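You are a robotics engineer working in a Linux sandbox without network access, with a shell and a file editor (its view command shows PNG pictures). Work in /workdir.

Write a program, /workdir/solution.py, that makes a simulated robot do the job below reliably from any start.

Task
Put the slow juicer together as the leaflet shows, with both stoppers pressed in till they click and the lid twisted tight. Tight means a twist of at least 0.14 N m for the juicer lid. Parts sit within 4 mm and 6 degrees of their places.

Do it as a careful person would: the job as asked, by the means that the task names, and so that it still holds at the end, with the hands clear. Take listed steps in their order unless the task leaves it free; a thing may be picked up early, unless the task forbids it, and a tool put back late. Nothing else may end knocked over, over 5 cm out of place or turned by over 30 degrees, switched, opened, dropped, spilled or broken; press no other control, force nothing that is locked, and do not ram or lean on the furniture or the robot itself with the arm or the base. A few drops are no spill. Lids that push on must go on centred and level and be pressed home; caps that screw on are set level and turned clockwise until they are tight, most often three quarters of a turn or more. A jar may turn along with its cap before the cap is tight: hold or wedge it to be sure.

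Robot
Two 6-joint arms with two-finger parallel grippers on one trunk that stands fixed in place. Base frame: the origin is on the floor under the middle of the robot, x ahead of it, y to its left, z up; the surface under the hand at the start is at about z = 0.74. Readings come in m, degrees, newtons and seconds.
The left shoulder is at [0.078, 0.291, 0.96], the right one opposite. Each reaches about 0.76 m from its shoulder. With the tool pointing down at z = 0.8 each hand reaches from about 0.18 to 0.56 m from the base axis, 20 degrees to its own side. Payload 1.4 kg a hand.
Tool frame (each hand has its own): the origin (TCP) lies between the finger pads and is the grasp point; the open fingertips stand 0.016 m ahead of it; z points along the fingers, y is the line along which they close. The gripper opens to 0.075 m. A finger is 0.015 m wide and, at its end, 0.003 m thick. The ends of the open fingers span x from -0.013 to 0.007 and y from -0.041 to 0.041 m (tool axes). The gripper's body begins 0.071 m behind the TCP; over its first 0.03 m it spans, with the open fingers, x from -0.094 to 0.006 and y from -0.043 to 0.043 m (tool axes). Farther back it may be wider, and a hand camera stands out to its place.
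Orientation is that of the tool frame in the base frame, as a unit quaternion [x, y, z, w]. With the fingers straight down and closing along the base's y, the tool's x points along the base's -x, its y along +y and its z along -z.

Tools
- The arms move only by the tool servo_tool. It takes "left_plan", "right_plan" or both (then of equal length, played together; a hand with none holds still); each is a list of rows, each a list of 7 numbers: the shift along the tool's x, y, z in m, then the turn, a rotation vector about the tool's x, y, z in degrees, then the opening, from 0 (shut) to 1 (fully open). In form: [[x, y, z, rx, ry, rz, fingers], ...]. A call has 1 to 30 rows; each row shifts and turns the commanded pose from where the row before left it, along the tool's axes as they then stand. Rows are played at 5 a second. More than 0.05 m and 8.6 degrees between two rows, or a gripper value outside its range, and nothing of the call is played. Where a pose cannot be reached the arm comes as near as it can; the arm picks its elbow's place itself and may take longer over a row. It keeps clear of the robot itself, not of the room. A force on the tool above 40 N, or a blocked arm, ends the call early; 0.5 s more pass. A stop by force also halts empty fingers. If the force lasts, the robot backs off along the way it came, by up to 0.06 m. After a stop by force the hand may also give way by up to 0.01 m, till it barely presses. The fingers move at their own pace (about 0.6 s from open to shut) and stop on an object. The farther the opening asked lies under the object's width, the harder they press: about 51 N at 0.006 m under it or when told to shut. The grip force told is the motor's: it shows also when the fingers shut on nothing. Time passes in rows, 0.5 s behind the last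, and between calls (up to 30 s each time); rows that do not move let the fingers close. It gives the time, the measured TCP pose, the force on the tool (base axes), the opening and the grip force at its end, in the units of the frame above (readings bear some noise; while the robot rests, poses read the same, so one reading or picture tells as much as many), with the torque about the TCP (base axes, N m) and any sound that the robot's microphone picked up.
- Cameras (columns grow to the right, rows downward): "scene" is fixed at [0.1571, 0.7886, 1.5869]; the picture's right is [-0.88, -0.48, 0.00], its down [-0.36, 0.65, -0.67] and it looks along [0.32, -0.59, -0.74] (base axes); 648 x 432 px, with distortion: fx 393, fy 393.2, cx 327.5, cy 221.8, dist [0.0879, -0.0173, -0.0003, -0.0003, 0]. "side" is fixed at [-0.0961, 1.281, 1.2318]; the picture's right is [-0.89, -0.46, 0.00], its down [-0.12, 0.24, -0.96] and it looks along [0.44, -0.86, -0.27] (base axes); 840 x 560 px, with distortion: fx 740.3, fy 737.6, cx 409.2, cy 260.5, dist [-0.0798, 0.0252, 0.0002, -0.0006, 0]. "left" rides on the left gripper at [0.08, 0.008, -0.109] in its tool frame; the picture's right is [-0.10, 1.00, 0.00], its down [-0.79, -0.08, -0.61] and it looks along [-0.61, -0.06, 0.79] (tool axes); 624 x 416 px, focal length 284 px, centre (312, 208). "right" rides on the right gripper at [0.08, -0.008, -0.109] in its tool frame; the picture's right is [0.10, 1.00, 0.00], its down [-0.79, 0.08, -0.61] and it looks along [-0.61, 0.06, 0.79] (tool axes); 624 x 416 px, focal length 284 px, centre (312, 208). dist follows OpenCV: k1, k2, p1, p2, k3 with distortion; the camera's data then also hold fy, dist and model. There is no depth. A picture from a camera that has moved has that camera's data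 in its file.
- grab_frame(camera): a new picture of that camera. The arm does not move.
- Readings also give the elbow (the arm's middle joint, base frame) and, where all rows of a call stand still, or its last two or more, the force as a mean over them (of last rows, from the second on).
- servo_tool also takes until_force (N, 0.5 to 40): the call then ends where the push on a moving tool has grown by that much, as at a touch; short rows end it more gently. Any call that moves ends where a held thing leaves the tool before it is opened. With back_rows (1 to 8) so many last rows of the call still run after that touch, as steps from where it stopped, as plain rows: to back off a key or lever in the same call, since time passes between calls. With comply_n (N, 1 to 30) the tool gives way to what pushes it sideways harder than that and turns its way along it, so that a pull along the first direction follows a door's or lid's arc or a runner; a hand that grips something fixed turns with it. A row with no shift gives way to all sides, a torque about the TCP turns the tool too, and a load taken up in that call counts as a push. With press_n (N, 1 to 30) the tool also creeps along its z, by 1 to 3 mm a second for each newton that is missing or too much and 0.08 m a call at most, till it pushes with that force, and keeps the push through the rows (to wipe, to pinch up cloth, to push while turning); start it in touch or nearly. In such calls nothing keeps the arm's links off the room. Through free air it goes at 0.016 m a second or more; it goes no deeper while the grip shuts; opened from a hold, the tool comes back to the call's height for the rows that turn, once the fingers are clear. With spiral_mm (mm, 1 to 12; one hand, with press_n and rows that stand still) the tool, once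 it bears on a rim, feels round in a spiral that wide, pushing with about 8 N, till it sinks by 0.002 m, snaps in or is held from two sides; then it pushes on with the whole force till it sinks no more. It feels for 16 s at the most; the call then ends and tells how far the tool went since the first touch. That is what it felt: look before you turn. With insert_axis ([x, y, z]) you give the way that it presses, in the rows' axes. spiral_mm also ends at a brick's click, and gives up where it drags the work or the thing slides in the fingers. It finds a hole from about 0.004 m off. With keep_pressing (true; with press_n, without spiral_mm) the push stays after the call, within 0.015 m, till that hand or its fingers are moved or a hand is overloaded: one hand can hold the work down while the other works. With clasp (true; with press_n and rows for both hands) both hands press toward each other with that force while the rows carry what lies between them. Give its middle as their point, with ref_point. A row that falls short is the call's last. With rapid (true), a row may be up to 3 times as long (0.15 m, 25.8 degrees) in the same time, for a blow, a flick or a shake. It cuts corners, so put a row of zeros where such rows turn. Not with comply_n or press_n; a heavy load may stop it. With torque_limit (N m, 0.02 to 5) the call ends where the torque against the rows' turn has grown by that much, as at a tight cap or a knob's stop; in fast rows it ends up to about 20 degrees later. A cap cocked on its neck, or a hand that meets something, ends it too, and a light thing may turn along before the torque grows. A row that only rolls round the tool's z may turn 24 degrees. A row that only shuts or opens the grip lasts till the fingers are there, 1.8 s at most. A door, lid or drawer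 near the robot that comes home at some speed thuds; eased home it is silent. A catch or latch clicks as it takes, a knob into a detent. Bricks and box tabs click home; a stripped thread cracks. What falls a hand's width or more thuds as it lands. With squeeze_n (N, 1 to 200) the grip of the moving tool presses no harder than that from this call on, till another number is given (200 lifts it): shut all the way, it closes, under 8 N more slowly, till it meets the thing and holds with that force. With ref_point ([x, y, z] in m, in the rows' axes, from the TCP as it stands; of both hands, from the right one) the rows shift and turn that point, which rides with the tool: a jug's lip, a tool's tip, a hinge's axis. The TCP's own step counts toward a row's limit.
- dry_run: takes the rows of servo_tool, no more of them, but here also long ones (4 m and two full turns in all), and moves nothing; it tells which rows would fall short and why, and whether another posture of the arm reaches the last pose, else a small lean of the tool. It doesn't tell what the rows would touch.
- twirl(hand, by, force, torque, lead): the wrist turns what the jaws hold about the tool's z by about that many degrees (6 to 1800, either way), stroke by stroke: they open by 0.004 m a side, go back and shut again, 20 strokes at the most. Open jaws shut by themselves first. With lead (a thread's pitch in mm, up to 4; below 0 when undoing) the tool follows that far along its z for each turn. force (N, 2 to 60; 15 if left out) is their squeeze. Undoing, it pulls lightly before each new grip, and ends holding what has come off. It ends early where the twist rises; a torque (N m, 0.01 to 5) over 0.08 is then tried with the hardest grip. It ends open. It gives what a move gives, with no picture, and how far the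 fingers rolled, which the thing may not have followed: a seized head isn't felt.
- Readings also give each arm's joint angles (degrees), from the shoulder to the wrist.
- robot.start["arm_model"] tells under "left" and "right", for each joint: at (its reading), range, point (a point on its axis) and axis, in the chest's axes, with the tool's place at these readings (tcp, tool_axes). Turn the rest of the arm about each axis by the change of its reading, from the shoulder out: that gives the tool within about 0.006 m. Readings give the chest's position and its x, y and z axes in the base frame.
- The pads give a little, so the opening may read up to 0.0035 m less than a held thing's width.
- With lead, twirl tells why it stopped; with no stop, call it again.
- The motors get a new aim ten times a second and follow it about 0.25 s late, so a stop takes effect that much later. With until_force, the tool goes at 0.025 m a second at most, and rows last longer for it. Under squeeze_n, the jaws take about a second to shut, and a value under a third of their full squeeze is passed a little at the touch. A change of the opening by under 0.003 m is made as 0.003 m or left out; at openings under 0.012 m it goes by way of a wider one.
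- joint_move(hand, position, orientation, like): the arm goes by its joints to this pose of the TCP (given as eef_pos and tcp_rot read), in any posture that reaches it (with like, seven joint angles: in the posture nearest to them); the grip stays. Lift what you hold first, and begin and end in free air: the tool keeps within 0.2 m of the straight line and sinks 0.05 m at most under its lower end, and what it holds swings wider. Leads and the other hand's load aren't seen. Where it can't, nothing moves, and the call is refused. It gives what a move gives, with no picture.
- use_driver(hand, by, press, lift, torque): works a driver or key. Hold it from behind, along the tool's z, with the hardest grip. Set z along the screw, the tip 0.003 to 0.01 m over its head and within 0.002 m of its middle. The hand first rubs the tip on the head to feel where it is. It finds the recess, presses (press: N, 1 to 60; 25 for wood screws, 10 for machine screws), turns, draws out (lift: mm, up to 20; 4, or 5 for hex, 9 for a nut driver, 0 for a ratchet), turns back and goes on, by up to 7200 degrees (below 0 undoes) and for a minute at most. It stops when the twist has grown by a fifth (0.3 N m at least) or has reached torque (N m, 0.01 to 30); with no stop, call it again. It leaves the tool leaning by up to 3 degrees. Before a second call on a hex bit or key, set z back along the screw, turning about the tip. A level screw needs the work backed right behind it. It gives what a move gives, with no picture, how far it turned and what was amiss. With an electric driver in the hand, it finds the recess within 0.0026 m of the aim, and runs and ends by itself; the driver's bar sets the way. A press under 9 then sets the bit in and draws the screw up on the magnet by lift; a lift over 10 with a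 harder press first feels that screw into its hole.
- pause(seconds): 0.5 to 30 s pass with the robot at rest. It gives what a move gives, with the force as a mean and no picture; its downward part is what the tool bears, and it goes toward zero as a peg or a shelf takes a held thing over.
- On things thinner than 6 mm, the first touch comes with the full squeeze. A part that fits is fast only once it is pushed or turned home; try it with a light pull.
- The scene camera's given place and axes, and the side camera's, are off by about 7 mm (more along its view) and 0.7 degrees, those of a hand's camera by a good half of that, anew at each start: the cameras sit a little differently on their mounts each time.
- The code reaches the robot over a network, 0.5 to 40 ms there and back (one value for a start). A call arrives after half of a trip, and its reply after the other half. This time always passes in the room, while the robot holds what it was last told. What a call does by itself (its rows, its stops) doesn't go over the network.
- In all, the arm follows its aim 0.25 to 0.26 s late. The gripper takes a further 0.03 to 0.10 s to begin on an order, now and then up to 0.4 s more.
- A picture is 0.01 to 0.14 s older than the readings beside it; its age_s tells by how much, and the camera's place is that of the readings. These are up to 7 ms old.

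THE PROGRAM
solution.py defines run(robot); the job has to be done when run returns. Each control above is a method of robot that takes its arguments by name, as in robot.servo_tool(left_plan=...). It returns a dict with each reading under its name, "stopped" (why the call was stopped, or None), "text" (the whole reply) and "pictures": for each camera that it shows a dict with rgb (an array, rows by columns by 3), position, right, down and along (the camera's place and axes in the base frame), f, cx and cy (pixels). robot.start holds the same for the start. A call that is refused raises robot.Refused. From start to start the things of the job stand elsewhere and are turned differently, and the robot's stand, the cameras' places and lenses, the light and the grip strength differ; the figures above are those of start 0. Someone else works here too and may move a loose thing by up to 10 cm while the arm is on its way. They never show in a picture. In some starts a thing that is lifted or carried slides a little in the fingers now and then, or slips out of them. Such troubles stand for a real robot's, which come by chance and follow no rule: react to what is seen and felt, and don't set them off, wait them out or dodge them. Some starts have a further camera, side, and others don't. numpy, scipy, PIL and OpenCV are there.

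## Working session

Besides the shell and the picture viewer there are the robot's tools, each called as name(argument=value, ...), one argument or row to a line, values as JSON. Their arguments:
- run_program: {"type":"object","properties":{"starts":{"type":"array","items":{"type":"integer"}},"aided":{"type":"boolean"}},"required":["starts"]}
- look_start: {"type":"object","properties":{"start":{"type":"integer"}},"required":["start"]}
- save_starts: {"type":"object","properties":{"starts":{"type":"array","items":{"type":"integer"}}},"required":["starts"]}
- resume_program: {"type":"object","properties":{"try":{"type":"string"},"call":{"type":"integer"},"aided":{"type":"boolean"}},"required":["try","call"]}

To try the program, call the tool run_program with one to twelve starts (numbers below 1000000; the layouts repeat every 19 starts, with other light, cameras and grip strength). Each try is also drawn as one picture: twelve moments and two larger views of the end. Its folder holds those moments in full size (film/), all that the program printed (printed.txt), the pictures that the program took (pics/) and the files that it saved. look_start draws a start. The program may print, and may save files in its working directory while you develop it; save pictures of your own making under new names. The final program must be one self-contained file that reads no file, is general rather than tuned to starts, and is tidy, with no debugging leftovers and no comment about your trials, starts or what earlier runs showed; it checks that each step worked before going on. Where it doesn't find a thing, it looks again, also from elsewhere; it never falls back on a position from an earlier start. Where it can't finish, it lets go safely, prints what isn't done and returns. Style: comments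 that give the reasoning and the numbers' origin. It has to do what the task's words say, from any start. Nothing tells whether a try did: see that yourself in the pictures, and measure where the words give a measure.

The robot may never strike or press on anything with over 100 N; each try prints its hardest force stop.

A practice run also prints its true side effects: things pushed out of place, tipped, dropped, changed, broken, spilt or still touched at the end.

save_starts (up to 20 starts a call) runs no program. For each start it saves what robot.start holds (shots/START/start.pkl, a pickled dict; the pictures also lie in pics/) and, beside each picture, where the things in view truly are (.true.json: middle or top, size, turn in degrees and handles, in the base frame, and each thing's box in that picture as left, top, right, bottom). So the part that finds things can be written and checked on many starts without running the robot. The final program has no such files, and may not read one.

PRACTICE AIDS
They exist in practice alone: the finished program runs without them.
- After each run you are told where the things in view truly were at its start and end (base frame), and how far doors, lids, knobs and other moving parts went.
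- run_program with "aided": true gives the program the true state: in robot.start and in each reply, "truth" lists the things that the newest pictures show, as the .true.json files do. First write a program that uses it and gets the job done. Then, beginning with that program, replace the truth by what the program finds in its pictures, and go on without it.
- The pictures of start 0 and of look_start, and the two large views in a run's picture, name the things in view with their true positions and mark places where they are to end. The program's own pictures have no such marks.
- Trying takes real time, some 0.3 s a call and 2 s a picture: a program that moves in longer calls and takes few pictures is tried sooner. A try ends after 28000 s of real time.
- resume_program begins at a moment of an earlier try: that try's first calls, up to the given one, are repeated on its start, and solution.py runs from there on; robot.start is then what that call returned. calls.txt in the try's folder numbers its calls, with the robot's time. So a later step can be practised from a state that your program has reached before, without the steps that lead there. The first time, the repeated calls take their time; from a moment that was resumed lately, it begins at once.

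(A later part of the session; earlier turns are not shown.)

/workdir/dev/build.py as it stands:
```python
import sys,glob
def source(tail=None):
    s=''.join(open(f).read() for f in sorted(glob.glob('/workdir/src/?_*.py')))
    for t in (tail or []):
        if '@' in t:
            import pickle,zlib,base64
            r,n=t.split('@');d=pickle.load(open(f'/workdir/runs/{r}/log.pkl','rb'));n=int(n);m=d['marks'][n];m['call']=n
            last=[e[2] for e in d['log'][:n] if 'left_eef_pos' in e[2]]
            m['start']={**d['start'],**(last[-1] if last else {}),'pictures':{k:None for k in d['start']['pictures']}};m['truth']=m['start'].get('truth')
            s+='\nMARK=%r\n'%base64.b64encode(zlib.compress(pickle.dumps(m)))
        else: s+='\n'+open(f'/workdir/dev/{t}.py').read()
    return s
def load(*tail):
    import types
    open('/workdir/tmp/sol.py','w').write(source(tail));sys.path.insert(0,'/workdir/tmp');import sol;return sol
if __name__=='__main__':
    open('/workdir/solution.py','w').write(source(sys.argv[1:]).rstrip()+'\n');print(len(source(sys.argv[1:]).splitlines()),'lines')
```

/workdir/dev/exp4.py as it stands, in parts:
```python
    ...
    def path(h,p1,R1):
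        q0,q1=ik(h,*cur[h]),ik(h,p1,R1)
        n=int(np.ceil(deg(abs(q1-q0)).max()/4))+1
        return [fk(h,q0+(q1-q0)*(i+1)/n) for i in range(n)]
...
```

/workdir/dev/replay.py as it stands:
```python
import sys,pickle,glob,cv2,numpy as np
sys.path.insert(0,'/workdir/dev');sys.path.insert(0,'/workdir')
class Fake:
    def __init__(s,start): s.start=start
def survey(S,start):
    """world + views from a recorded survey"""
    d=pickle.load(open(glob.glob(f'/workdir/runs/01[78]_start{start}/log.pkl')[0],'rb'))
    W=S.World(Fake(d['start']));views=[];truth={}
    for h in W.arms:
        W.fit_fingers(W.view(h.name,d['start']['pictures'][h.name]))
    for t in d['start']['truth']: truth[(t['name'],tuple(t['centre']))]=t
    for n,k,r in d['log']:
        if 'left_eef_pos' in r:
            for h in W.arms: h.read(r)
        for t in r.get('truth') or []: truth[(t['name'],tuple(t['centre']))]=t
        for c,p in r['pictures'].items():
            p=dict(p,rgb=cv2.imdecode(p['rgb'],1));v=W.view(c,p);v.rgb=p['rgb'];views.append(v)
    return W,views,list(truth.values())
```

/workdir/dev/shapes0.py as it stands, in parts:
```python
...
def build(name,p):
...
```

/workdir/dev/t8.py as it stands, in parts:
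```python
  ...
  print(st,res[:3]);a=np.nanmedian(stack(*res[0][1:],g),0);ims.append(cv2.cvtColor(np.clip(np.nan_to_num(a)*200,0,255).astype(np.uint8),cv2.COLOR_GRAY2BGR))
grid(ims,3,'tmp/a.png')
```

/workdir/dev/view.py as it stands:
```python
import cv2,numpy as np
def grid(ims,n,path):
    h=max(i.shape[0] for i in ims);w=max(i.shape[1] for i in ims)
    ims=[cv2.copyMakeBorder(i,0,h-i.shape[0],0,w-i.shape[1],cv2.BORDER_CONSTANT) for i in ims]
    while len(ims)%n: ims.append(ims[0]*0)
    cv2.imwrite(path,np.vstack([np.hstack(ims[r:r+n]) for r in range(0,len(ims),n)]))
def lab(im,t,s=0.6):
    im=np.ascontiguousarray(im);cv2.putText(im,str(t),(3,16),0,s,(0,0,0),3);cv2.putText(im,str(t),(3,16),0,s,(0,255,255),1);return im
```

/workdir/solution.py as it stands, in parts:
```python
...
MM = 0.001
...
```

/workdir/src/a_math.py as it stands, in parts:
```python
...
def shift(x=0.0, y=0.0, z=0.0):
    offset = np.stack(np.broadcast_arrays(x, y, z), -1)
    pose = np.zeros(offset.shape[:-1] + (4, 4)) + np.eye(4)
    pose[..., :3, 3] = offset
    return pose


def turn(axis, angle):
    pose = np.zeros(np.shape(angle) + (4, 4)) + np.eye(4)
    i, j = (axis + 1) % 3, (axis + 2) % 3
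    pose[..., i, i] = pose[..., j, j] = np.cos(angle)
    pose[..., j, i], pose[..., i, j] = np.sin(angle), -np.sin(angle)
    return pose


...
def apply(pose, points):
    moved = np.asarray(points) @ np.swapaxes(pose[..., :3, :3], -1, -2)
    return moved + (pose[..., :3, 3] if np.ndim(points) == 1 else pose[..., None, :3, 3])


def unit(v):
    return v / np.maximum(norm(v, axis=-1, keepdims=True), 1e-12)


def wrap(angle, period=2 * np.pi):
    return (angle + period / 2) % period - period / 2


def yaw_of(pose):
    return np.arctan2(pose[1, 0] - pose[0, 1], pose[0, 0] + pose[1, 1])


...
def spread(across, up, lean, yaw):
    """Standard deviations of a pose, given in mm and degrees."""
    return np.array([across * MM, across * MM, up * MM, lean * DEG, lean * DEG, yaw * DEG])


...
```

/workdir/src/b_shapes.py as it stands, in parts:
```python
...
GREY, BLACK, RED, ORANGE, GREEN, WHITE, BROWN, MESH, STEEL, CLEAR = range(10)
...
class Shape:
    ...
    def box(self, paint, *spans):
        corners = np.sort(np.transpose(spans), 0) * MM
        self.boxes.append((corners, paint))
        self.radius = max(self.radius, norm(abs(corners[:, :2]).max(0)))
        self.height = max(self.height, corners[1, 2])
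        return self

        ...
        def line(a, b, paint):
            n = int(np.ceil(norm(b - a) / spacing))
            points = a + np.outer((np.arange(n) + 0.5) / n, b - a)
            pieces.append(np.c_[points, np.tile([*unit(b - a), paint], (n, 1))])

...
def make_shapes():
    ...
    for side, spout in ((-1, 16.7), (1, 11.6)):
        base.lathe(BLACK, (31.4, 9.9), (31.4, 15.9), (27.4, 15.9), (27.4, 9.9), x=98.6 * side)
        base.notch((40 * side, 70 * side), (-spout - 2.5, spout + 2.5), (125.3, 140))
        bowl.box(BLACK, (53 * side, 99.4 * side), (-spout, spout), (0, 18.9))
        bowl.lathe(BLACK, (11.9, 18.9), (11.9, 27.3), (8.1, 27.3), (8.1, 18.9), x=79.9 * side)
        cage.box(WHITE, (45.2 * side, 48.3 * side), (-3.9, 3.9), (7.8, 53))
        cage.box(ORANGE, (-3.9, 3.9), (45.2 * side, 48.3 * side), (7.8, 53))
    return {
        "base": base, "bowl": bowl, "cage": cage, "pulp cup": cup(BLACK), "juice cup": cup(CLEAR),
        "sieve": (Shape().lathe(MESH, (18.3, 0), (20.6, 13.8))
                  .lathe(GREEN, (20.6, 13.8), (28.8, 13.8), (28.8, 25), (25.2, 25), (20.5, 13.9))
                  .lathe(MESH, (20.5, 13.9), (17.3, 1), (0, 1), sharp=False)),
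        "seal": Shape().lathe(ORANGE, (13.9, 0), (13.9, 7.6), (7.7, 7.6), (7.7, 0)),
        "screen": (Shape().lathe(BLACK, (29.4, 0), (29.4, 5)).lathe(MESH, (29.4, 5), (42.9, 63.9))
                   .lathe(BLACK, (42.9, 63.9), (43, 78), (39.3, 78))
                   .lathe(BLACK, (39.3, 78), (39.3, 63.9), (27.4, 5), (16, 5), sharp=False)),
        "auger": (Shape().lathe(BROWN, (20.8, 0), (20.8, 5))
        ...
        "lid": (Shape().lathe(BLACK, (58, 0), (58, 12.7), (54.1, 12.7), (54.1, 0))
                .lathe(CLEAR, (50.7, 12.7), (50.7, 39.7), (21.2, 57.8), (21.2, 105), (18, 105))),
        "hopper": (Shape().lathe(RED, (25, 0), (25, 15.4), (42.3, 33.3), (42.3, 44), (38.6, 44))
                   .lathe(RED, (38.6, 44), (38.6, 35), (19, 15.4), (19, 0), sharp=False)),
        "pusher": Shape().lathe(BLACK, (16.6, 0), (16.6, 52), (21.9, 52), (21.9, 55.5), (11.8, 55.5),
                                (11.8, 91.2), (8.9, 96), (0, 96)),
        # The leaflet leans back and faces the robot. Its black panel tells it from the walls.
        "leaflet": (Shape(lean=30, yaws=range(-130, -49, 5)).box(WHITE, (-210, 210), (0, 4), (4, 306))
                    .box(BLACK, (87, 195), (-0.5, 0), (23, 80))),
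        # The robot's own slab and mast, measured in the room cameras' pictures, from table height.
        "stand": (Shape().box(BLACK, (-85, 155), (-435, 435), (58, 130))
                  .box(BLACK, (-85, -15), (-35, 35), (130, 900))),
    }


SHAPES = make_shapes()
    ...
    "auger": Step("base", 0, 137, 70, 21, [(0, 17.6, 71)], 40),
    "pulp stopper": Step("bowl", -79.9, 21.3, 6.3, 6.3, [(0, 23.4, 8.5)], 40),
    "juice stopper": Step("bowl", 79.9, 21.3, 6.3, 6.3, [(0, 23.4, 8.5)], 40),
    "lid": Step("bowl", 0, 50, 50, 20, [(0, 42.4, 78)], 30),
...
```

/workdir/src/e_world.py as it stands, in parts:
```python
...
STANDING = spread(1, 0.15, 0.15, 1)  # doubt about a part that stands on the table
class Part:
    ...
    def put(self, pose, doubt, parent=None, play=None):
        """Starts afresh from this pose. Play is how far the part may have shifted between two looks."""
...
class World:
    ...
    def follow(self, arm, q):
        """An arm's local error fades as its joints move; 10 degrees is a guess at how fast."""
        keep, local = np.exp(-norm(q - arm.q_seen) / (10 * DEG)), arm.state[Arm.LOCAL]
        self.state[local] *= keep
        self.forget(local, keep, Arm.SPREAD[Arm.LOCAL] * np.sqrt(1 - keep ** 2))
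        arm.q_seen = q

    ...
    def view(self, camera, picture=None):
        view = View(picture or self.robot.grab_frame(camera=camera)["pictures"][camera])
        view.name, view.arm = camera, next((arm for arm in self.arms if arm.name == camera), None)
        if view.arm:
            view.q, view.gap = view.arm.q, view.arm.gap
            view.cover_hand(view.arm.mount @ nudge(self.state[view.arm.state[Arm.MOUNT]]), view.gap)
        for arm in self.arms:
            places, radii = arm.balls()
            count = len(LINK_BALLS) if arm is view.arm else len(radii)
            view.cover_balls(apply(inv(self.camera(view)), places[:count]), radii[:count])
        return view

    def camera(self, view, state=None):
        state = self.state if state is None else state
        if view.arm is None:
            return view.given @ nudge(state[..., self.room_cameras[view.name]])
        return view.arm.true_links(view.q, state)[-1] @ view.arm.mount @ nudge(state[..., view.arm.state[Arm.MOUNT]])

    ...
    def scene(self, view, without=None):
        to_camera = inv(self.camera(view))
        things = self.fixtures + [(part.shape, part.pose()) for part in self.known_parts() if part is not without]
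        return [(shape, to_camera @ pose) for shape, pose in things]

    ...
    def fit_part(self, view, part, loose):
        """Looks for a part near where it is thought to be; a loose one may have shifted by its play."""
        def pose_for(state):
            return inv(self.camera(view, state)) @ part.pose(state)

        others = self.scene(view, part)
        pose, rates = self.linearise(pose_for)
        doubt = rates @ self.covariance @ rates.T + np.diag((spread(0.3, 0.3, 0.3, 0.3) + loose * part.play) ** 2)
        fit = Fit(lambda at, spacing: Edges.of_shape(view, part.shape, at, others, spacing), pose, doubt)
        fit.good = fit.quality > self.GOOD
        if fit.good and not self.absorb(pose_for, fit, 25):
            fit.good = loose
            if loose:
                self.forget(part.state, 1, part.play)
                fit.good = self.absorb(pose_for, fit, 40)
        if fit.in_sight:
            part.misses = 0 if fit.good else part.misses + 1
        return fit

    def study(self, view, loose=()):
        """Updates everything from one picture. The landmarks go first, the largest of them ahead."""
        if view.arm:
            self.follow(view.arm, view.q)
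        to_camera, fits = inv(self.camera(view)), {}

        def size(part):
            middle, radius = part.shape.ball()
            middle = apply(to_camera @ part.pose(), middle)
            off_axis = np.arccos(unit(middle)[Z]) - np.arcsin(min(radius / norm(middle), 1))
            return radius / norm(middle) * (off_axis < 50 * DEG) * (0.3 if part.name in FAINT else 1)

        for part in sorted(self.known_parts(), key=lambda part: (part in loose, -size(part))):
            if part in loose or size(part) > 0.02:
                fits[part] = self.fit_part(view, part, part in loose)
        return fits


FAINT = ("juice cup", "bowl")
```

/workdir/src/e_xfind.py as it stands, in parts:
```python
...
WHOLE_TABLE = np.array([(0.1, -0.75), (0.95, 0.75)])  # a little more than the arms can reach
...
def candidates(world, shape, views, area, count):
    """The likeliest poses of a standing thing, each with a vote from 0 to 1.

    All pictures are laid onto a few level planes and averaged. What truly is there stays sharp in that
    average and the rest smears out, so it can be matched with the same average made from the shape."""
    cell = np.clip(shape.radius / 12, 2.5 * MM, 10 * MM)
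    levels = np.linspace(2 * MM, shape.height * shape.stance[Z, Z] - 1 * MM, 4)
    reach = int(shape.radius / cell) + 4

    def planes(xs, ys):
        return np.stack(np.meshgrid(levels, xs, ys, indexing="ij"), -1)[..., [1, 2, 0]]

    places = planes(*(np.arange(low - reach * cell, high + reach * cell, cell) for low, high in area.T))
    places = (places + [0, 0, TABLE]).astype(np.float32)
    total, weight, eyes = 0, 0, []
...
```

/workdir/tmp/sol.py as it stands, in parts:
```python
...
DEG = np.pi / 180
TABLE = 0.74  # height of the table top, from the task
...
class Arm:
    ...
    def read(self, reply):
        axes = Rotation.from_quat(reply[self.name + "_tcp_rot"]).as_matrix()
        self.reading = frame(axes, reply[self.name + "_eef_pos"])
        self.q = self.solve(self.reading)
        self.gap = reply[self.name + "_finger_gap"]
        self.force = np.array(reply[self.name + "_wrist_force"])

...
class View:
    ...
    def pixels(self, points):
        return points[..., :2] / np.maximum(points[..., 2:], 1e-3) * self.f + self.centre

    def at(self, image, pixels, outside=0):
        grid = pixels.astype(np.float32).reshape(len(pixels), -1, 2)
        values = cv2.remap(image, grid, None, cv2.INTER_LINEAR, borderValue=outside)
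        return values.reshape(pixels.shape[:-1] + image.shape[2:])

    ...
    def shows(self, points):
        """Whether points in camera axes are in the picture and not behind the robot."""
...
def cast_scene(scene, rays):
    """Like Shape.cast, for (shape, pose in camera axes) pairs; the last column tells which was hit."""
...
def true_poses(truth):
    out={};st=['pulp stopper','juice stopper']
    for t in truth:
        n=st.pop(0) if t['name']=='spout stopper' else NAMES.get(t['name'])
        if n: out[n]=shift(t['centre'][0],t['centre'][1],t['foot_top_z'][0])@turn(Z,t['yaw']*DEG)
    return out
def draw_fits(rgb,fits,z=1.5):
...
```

```bash
cd /workdir; (OMP_NUM_THREADS=1 timeout 550 python3 -W ignore dev/t9.py 19 20 22 23 24 25 26 27 28 > tmp/o1.txt 2>&1 &); sleep 2; OMP_NUM_THREADS=1 timeout 550 python3 -W ignore dev/t9.py 29 30 31 32 33 35 36 37 > tmp/o2.txt 2>&1; sleep 30; cat tmp/o1.txt tmp/o2.txt | sed 's/ juice s:[^j]*//; s/0\././g'
```

```text
19 18s  base:.64/.34 22mm 0deg hopper:.62/.39 4mm cage:.35/.21 2mm 8deg lid:.44/.19 2mm screen:.76/.60 4mm pulp cu:.80/.65 2mm auger:.64/.45 1mm sieve:.57/.17 1mm bowl:.59/.35 5mm -1deg pusher:.87/.41 1mm seal:.76/.50 1mm pulp st:.79/.00 1mmjuice c:.39/.16 3mm
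20 20s  base:.67/.33 21mm -5deg leaflet:RANK3 .35/.43 90mm -42deg hopper:.64/.37 4mm cage:.31/.24 4mm 2deg lid:.52/.19 1mm screen:.66/.60 4mm pulp cu:.75/.60 1mm auger:.62/.41 3mm sieve:.61/.17 0mm bowl:.58/.38 6mm 0deg pusher:.83/.39 2mm seal:.77/.55 1mm pulp st:.78/.00 1mmjuice c:.35/.14 3mm
22 19s  base:.72/.31 7mm -11deg hopper:.59/.37 6mm cage:.40/.21 4mm -1deg lid:.41/.23 2mm screen:.83/.60 3mm pulp cu:.85/.61 2mm auger:.64/.46 2mm sieve:.60/.15 2mm bowl:.58/.39 3mm -3deg pusher:.86/.37 2mm seal:.73/.49 1mm pulp st:.77/.15 0mmjuice c:.33/.18 4mm
23 22s  base:.63/.34 17mm 8deg leaflet:RANK2 .36/.54 4mm 2deg hopper:.70/.36 4mm cage:.37/.25 3mm 1deg lid:.45/.20 1mm screen:.83/.64 2mm pulp cu:.79/.57 1mm auger:.61/.37 2mm sieve:.63/.17 2mm bowl:.57/.36 4mm 2deg pusher:.72/.50 1mm seal:.68/.54 1mm pulp st:.80/.00 1mmjuice c:.21/.16 3mm
24 21s  base:.69/.38 10mm -1deg leaflet:RANK3 .41/.49 11mm 0deg hopper:.62/.40 4mm cage:.24/.21 7mm -11deg lid:.55/.20 3mm screen:.68/.56 3mm pulp cu:.70/.63 1mm auger:.72/.45 3mm sieve:.56/.15 2mm bowl:.61/.36 0mm -1deg pusher:.83/.42 1mm seal:RANK2 .42/.52 1mm pulp st:.79/.00 2mmjuice c:.44/.15 2mm
25 22s  base:.67/.35 8mm -9deg leaflet:RANK3 .37/.55 4mm 0deg hopper:.59/.33 3mm cage:.37/.21 4mm -9deg lid:.52/.20 2mm screen:.82/.60 2mm pulp cu:.80/.62 1mm auger:.55/.42 0mm sieve:.58/.16 1mm bowl:.53/.35 5mm -2deg pusher:.80/.44 2mm seal:.80/.49 1mm pulp st:.73/.00 1mmjuice c:.37/.16 4mm
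26 22s  base:.68/.35 16mm 9deg leaflet:RANK2 .37/.46 3mm -1deg hopper:.66/.40 5mm cage:.42/.23 5mm 7deg lid:.44/.20 1mm screen:.81/.65 4mm pulp cu:.81/.62 2mm auger:.66/.43 2mm sieve:.62/.18 2mm bowl:.63/.37 2mm 3deg pusher:.83/.47 0mm seal:.75/.57 2mm pulp st:.80/.00 1mmjuice c:.23/.14 5mm
27 22s  base:.63/.33 11mm 5deg leaflet:RANK1 .41/.49 831mm -37deg hopper:.60/.38 5mm cage:.24/.23 4mm -11deg lid:.51/.21 1mm screen:.82/.51 3mm pulp cu:.82/.54 2mm auger:.61/.40 2mm sieve:.54/.15 0mm bowl:.59/.37 4mm -1deg pusher:.77/.34 2mm seal:RANK1 .50/.57 2mm pulp st:.82/.00 1mmjuice c:.45/.16 3mm
28 21s  base:.62/.29 0mm 20deg leaflet:RANK1 .43/.51 491mm -39deg hopper:.66/.38 4mm cage:.38/.22 1mm 7deg lid:.49/.19 2mm screen:.83/.55 1mm pulp cu:.84/.58 1mm auger:.65/.39 1mm sieve:.61/.17 1mm bowl:.56/.39 4mm -2deg pusher:.78/.46 1mm seal:.73/.53 1mm pulp st:.76/.17 2mmjuice c:.33/.14 3mm
29 20s  base:.66/.37 9mm -5deg leaflet:RANK3 .37/.46 2mm 0deg hopper:.64/.41 2mm cage:.25/.24 4mm 10deg lid:.54/.17 3mm screen:.71/.56 3mm pulp cu:.81/.63 2mm auger:.66/.41 2mm sieve:.57/.14 2mm bowl:.56/.37 2mm 1deg pusher:.82/.41 1mm seal:.76/.52 1mm pulp st:.79/.00 0mmjuice c:.42/.15 1mm
30 20s  base:.65/.33 11mm -1deg leaflet:RANK3 .36/.52 13mm 1deg hopper:.61/.39 3mm cage:.39/.24 1mm -1deg lid:.52/.20 1mm screen:.80/.60 4mm pulp cu:.82/.60 1mm auger:.69/.43 3mm sieve:.66/.15 0mm bowl:.60/.35 4mm 1deg pusher:.83/.41 0mm seal:.77/.60 2mm pulp st:.84/.00 1mmjuice c:.35/.15 1mm
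31 19s  base:.59/.33 10mm 0deg hopper:.62/.37 5mm cage:.34/.20 1mm -7deg lid:.45/.21 2mm screen:.75/.56 5mm pulp cu:.83/.61 1mm auger:.59/.40 1mm sieve:.60/.18 1mm bowl:.56/.40 6mm 1deg pusher:.81/.45 2mm seal:.72/.52 2mm pulp st:.78/.00 3mmjuice c:.36/.14 3mm
32 21s  base:.71/.34 0mm 0deg leaflet:RANK2 .36/.50 596mm -6deg hopper:.62/.42 1mm cage:.34/.22 6mm 5deg lid:.53/.20 2mm screen:.78/.60 3mm pulp cu:.88/.60 1mm auger:.65/.43 2mm sieve:.63/.16 2mm bowl:.58/.42 4mm 2deg pusher:.81/.43 1mm seal:.69/.52 1mm pulp st:.82/.00 1mmjuice c:.29/.13 4mm
33 22s  base:.65/.36 1mm 6deg leaflet:RANK3 .37/.51 105mm -44deg hopper:.63/.38 3mm cage:.26/.23 3mm -8deg lid:.52/.19 3mm screen:.80/.53 1mm pulp cu:.73/.61 2mm auger:.62/.38 3mm sieve:.58/.16 2mm bowl:.56/.32 8mm 2deg pusher:.77/.46 2mm seal:.73/.55 1mm pulp st:.79/.13 1mmjuice c:.41/.16 1mm
35 21s  base:.61/.37 11mm 14deg leaflet:RANK3 .34/.48 592mm -6deg hopper:.56/.34 3mm cage:.37/.21 1mm 5deg lid:.52/.18 2mm screen:.71/.59 4mm pulp cu:.82/.56 1mm auger:.50/.37 1mm sieve:.54/.16 2mm bowl:.59/.34 2mm -4deg pusher:.71/.50 1mm seal:.76/.54 1mm pulp st:.76/.10 1mmjuice c:.38/.16 3mm
36 22s  base:.62/.33 11mm 11deg leaflet:RANK3 .42/.59 604mm -27deg hopper:.55/.40 5mm cage:.35/.24 7mm 8deg lid:.45/.25 2mm screen:.83/.53 2mm pulp cu:.79/.62 1mm auger:.63/.40 3mm sieve:.63/.16 1mm bowl:.60/.40 3mm 0deg pusher:.78/.49 2mm seal:RANK1 .63/.64 3mm pulp st:.84/.00 1mmjuice c:.28/.16 1mm
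37 23s  base:.57/.36 8mm 4deg leaflet:RANK3 .38/.54 375mm -31deg hopper:.59/.00 5mm cage:.37/.25 1mm 5deg lid:.50/.25 4mm screen:.61/.56 3mm pulp cu:.77/.59 1mm auger:.57/.36 3mm sieve:.46/.16 2mm bowl:.57/.38 3mm 2deg pusher:.74/.42 1mm seal:.70/.47 3mm pulp st:.71/.00 1mmjuice c:.28/.16 2mm
```

```bash
cd /workdir; python3 - <<'EOF'
p='src/b_shapes.py';s=open(p).read()
s=s.replace("""                    .box(BLACK, (87, 195), (-0.5, 0), (23, 80))),""","""                    .box(BLACK, (87, 195), (-0.5, 0), (23, 80)).box(RED, (123, 159), (-1, 0), (34, 70))
                    .box(BLACK, (-5, 42), (-0.5, 0), (24, 62)).box(RED, (-176, -146), (-0.5, 0), (48, 70))),""")
open(p,'w').write(s)
p='src/e_xfind.py';s=open(p).read()
s=s.replace("levels = np.linspace(2 * MM, shape.height * shape.stance[Z, Z] - 1 * MM, 4)","levels = np.linspace(2 * MM, min(shape.height - 1 * MM, 0.085), 4)")
open(p,'w').write(s)
EOF
sed -i "s/^ORDER=.*/ORDER=['base','leaflet']/" dev/t9.py
OMP_NUM_THREADS=1 timeout 550 python3 -W ignore dev/t9.py 20 21 23 24 25 26 27 28 29 30 32 33 34 35 36 37
```

```text
20 5s  base:0.68/0.34 19mm -15deg leaflet:0.57/0.42 2mm -2deg
21 5s  base:0.74/0.36 8mm 2deg leaflet:0.60/0.55 5mm 1deg
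23 5s  base:0.64/0.39 17mm 8deg leaflet:0.63/0.57 4mm 2deg
24 5s  base:0.70/0.43 10mm -11deg leaflet:0.65/0.52 1mm 0deg
25 5s  base:0.67/0.38 8mm 1deg leaflet:0.64/0.57 4mm 0deg
26 5s  base:0.67/0.41 16mm 9deg leaflet:0.63/0.44 3mm -1deg
27 5s  base:0.66/0.33 11mm 5deg leaflet:0.57/0.53 2mm -2deg
28 5s  base:0.65/0.35 0mm 20deg leaflet:0.55/0.55 8mm 1deg
29 5s  base:0.67/0.37 9mm -5deg leaflet:0.62/0.47 2mm 0deg
30 5s  base:0.65/0.33 11mm -1deg leaflet:0.64/0.58 3mm 1deg
32 5s  base:0.72/0.39 0mm 0deg leaflet:0.61/0.52 6mm -1deg
33 5s  base:0.67/0.36 1mm 6deg leaflet:0.64/0.52 5mm 1deg
34 5s  base:0.66/0.38 8mm -11deg leaflet:0.59/0.56 5mm -2deg
35 5s  base:0.64/0.35 11mm 4deg leaflet:0.52/0.46 8mm -1deg
36 5s  base:0.62/0.33 8mm 11deg leaflet:0.61/0.60 3mm -2deg
37 5s  base:0.59/0.35 8mm 4deg leaflet:0.63/0.59 3mm -1deg
```

```bash
cd /workdir; python3 - <<'EOF'
p='src/e_world.py';s=open(p).read()
s=s.replace("""        others = self.scene(view, part)
""","""        if view.arm:
            self.follow(view.arm, view.q)
        others = self.scene(view, part)
""")
s=s.replace("""        if view.arm:
            self.follow(view.arm, view.q)
        to_camera, fits""","""        to_camera, fits""")
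open(p,'w').write(s)
EOF
cat >> src/e_xfind.py <<'EOF'


def lettering(world, views, side):
    """How bright the tray is where PULP and JUICE would be printed if they were on this side."""
    x, y = np.meshgrid(np.r_[-116:-80:4, 82:118:4], side * np.arange(42, 54, 3))
    points, light = np.c_[x.ravel(), y.ravel(), np.full(x.size, 10)] * MM, []
    for view in views:
        seen = apply(inv(world.camera(view)) @ world.base.pose(), points)
        free = view.shows(seen) & (cast_scene(world.scene(view), unit(seen))[:, 0] > norm(seen, axis=1) - 5 * MM)
        light += list(view.at(view.colour, view.pixels(seen))[free, 0])
    return np.median(light) if light else 0


def find(world, part, views, area=WHOLE_TABLE):
    """Looks for a standing part in the pictures. Each likely place is tried by fitting the part's edges there."""
    part.known = False
    options = candidates(world, part.shape, views, area, 5)
    before, results = (world.state, world.covariance), []
    for vote, pose in options:
        if vote < 0.7 * options[0][0]:
            break
        for yaw in (0, np.pi) if part.name == "bowl" else (0,):
            world.state, world.covariance = (np.copy(array) for array in before)
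            part.put(pose @ turn(Z, yaw), spread(2 + 0.06 * part.shape.radius / MM, 0.15, 0.15, 8), play=STANDING)
            fits = [world.fit_part(view, part, False) for view in views]
            support = np.array([fit.support for fit in fits]) ** 0.5
            quality = support @ [fit.quality for fit in fits] / (support.sum() + 5)
            results.append((quality + 0.3 * vote, quality, world.state, world.covariance, part.rest, vote))
    results.sort(key=lambda result: -result[0])
    part.results = results
    _, quality, world.state, world.covariance, part.rest, _ = results[0]
    part.known = quality > 0.2
    if part is world.base and lettering(world, views, 1) > lettering(world, views, -1):
        part.put(part.pose() @ turn(Z, np.pi), STANDING)
    return part.known
EOF
cat > dev/t9.py <<'EOF'
from replay import *
import build,time;S=build.load('aid');from sol import *
ORDER=['base','hopper','screen','pulp cup','pusher','auger','sieve','lid','pulp stopper','juice stopper','seal','cage','bowl','leaflet','juice cup']
for st in map(int,sys.argv[1:]):
    W,views,truth=survey(S,st);T=true_poses(truth);t0=time.time();line=''
    for t in truth:
        if 'leaflet' in t['name']: T['leaflet']=shift(*t['centre'][:2],TABLE)@turn(Z,t['yaw']*DEG)@shift(y=-.098)@SHAPES['leaflet'].stance
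    for n in ORDER:
        p=W.parts[n];ok=find(W,p,views);r=p.results
        line+=' %s:%.2f'%(n[:7].replace(' ',''),r[0][1])+('/%.2f'%r[1][1] if len(r)>1 else '')+('' if ok else ' LOST')
        if n=='base': line+='(%.2f %.2f)'%(lettering(W,views,-1),lettering(W,views,1))
    err={n:min(norm(W.parts[n].pose()[:2,3]-T[m][:2,3]) for m in T if m==n or 'stopper' in m and 'stopper' in n) for n in ORDER if n in T}
    w=max(err,key=err.get)
    print(st,'%.0fs'%(time.time()-t0),line.replace('0.','.'),'| med %.1f max %s %.0f'%(np.median(list(err.values()))*1000,w,err[w]*1000),'yaws',[round(wrap(yaw_of(W.parts[n].pose())-yaw_of(T[n]),np.pi if n=='cage' else 2*np.pi)/DEG) for n in('base','bowl','cage','leaflet') if n in T],flush=True)
EOF
python3 -c "
import sys;sys.path.insert(0,'dev');import build;build.load('aid')"
(OMP_NUM_THREADS=1 timeout 560 python3 -W ignore dev/t9.py 19 20 21 22 23 24 25 26 27 28 > tmp/o1.txt 2>&1 &); sleep 3; OMP_NUM_THREADS=1 timeout 540 python3 -W ignore dev/t9.py 29 30 31 32 33 34 35 36 37 > tmp/o2.txt 2>&1; sleep 30; cat tmp/o1.txt tmp/o2.txt
```

```text
19 24s  base:.65(.52 .17) hopper:.65 screen:.68/.21 pulpcu:.67/.21 pusher:.67 auger:.67 sieve:.57 lid:.52 pulpst:.70/.69 juices:.69/.41 seal:.65 cage:.60 bowl:.59/.45 leaflet:.71/.08 juicec:.50 | med 1.8 max juice cup 4 yaws [-1, 0, 0]
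20 22s  base:.64(.39 .15) hopper:.64 screen:.70/.21 pulpcu:.63/.18 pusher:.64 auger:.68/.53 sieve:.59 lid:.54 pulpst:.69/.69 juices:.69 seal:.67 cage:.65 bowl:.65/.50 leaflet:.70 juicec:.46 | med 9.7 max pulp stopper 10 yaws [0, 0, 0, -1]
21 22s  base:.61(.42 .18) hopper:.63 screen:.73/.20 pulpcu:.61/.21 pusher:.65 auger:.46/.39 sieve:.57 lid:.48 pulpst:.65/.66 juices:.66 seal:.56 cage:.54 bowl:.63/.50 leaflet:.66/.05 juicec:.55 | med 4.5 max screen 7 yaws [0, 0, -9, 0]
22 23s  base:.64(.42 .20) hopper:.63 screen:.67/.18 pulpcu:.63/.19 pusher:.67 auger:.65 sieve:.58 lid:.53 pulpst:.67/.67 juices:.67/.34 seal:.62 cage:.64 bowl:.60/.48 leaflet:.68/.07 juicec:.47 | med 8.5 max pulp cup 9 yaws [0, 0, 0]
23 23s  base:.58(.51 .17) hopper:.63 screen:.59/.19 pulpcu:.58/.13 pusher:.56 auger:.64 sieve:.57 lid:.46 pulpst:.64/.64 juices:.65 seal:.51 cage:.63 bowl:.57/.45 leaflet:.68/.07 juicec:.49/.32 | med 1.2 max base 5 yaws [1, 0, 0, 0]
24 22s  base:.62(.37 .16) hopper:.63 screen:.68/.20 pulpcu:.58/.21 pusher:.65 auger:.59 sieve:.58 lid:.53 pulpst:.68/.57 juices:.57 seal:.40 cage:.57/.12 bowl:.64/.51 leaflet:.69/.07 juicec:.53 | med 1.3 max cage 6 yaws [-1, 0, -8, 0]
25 22s  base:.58(.51 .16) hopper:.62 screen:.65/.17 pulpcu:.63/.17 pusher:.64 auger:.60 sieve:.57 lid:.48 pulpst:.62/.59 juices:.59/.36 seal:.59 cage:.63 bowl:.56/.44 leaflet:.69/.05 juicec:.49 | med 4.3 max bowl 6 yaws [0, 0, 0, 0]
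26 22s  base:.60(.49 .17) hopper:.60 screen:.69/.16 pulpcu:.57/.19 pusher:.63 auger:.60 sieve:.54 lid:.45 pulpst:.68/.65 juices:.65/.35 seal:.58 cage:.66 bowl:.61/.45 leaflet:.69/.06 juicec:.37 | med 2.4 max hopper 5 yaws [0, 0, 0, 0]
27 22s  base:.64(.48 .15) hopper:.65 screen:.74 pulpcu:.69 pusher:.62 auger:.57 sieve:.55 lid:.53 pulpst:.65 juices:.31/.28 seal:.46 cage:.50/.06 bowl:.61/.47 leaflet:.69/.04 juicec:.57 | med 3.2 max juice cup 6 yaws [0, 0, -10, 0]
28 22s  base:.65(.53 .17) hopper:.63 screen:.73 pulpcu:.74/.21 pusher:.69 auger:.63 sieve:.58 lid:.54 pulpst:.66/.64 juices:.64 seal:.65 cage:.64 bowl:.63/.47 leaflet:.65/.05 juicec:.48 | med 2.2 max juice cup 4 yaws [0, 0, 0, 0]
29 24s  base:.63(.38 .16) hopper:.63 screen:.67/.67 pulpcu:.73/.18 pusher:.63 auger:.64 sieve:.59 lid:.49 pulpst:.68/.66 juices:.66/.38 seal:.63 cage:.48 bowl:.63/.49 leaflet:.68/.07 juicec:.55 | med 3.4 max cage 16 yaws [0, 0, 9, 0]
30 21s  base:.63(.44 .16) hopper:.66 screen:.70/.19 pulpcu:.68/.19 pusher:.65 auger:.64 sieve:.60 lid:.52 pulpst:.70/.64 juices:.64 seal:.64 cage:.66 bowl:.62/.49 leaflet:.70/.07 juicec:.52 | med 2.5 max screen 6 yaws [0, 1, 0, 0]
31 23s  base:.62(.50 .15) hopper:.66 screen:.67/.25 pulpcu:.75/.21 pusher:.68 auger:.64/.42 sieve:.59 lid:.53 pulpst:.68/.62 juices:.62/.38 seal:.62 cage:.63 bowl:.60/.44 leaflet:.70/.08 juicec:.45 | med 3.0 max bowl 4 yaws [0, 0, 0]
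32 23s  base:.66(.54 .17) hopper:.66 screen:.77/.19 pulpcu:.71 pusher:.67 auger:.64 sieve:.61 lid:.55 pulpst:.72/.66 juices:.66 seal:.58 cage:.57 bowl:.65/.55 leaflet:.71/.07 juicec:.49 | med 3.1 max cage 7 yaws [0, 0, 7, -1]
33 23s  base:.64(.47 .16) hopper:.65 screen:.73 pulpcu:.70/.19 pusher:.65 auger:.57 sieve:.61 lid:.52 pulpst:.63/.64 juices:.64/.38 seal:.62 cage:.62/.12 bowl:.64/.47 leaflet:.70/.06 juicec:.58 | med 4.5 max screen 6 yaws [0, 0, 0, 0]
34 21s  base:.55(.40 .16) hopper:.55 screen:.66/.66 pulpcu:.58/.20 pusher:.61 auger:.61 sieve:.54 lid:.43 pulpst:.63/.62 juices:.62 seal:.60 cage:.59 bowl:.53/.42 leaflet:.65/.06 juicec:.40/.31 | med 3.6 max hopper 8 yaws [-1, -1, -1, -1]
35 23s  base:.64(.34 .16) hopper:.64 screen:.71/.18 pulpcu:.73 pusher:.69 auger:.68 sieve:.58 lid:.54 pulpst:.69/.65 juices:.65/.38 seal:.63 cage:.65 bowl:.63/.48 leaflet:.70/.05 juicec:.52 | med 2.6 max hopper 5 yaws [0, 1, 0, 1]
36 24s  base:.61(.51 .17) hopper:.61/.14 screen:.73 pulpcu:.70/.21 pusher:.66 auger:.63/.47 sieve:.58 lid:.53 pulpst:.67/.66 juices:.66 seal:.59 cage:.61 bowl:.65/.52 leaflet:.68/.06 juicec:.50 | med 2.6 max bowl 5 yaws [0, 0, 0, -1]
37 23s  base:.61(.48 .16) hopper:.62 screen:.64/.17 pulpcu:.62/.16 pusher:.62 auger:.56 sieve:.54 lid:.50 pulpst:.63/.54 juices:.54/.34 seal:.62 cage:.64 bowl:.56/.43 leaflet:.68/.06 juicec:.55 | med 7.2 max bowl 8 yaws [1, 0, 0, 0]
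```

```bash
cd /workdir; cat > dev/t10.py <<'EOF'
from replay import *
import build,time;S=build.load('aid');from sol import *
from view import *
ims=[]
for st,name in ((27,'juice stopper'),(27,'pulp stopper'),(29,'cage')):
    W,views,truth=survey(S,st)
    for n,T in true_poses(truth).items(): W.parts[n].put(T,spread(1,.15,.15,1))
    k=0
    for v in views:
        f=W.study(v);p=W.parts[name];f=W.fit_part(v,p,False)
        if f.support>8 and k<7:
            u=v.pixels(apply(f.pose,[0,0,p.shape.height/2]));r=int(max(25,1.6*p.shape.radius*v.f/f.pose[2,3]));z=110/r
            im=draw_fits(v.rgb,[f],z);ims.append(lab(cv2.getRectSubPix(im,(220,220),tuple(u*z)),'%d %s %.2f'%(st,v.name,f.quality),.5));k+=1
    while len(ims)%7: ims.append(ims[0]*0)
grid(ims,7,'tmp/a.png')
EOF
timeout 300 python3 -W ignore dev/t10.py
```

```text
(no output)
```

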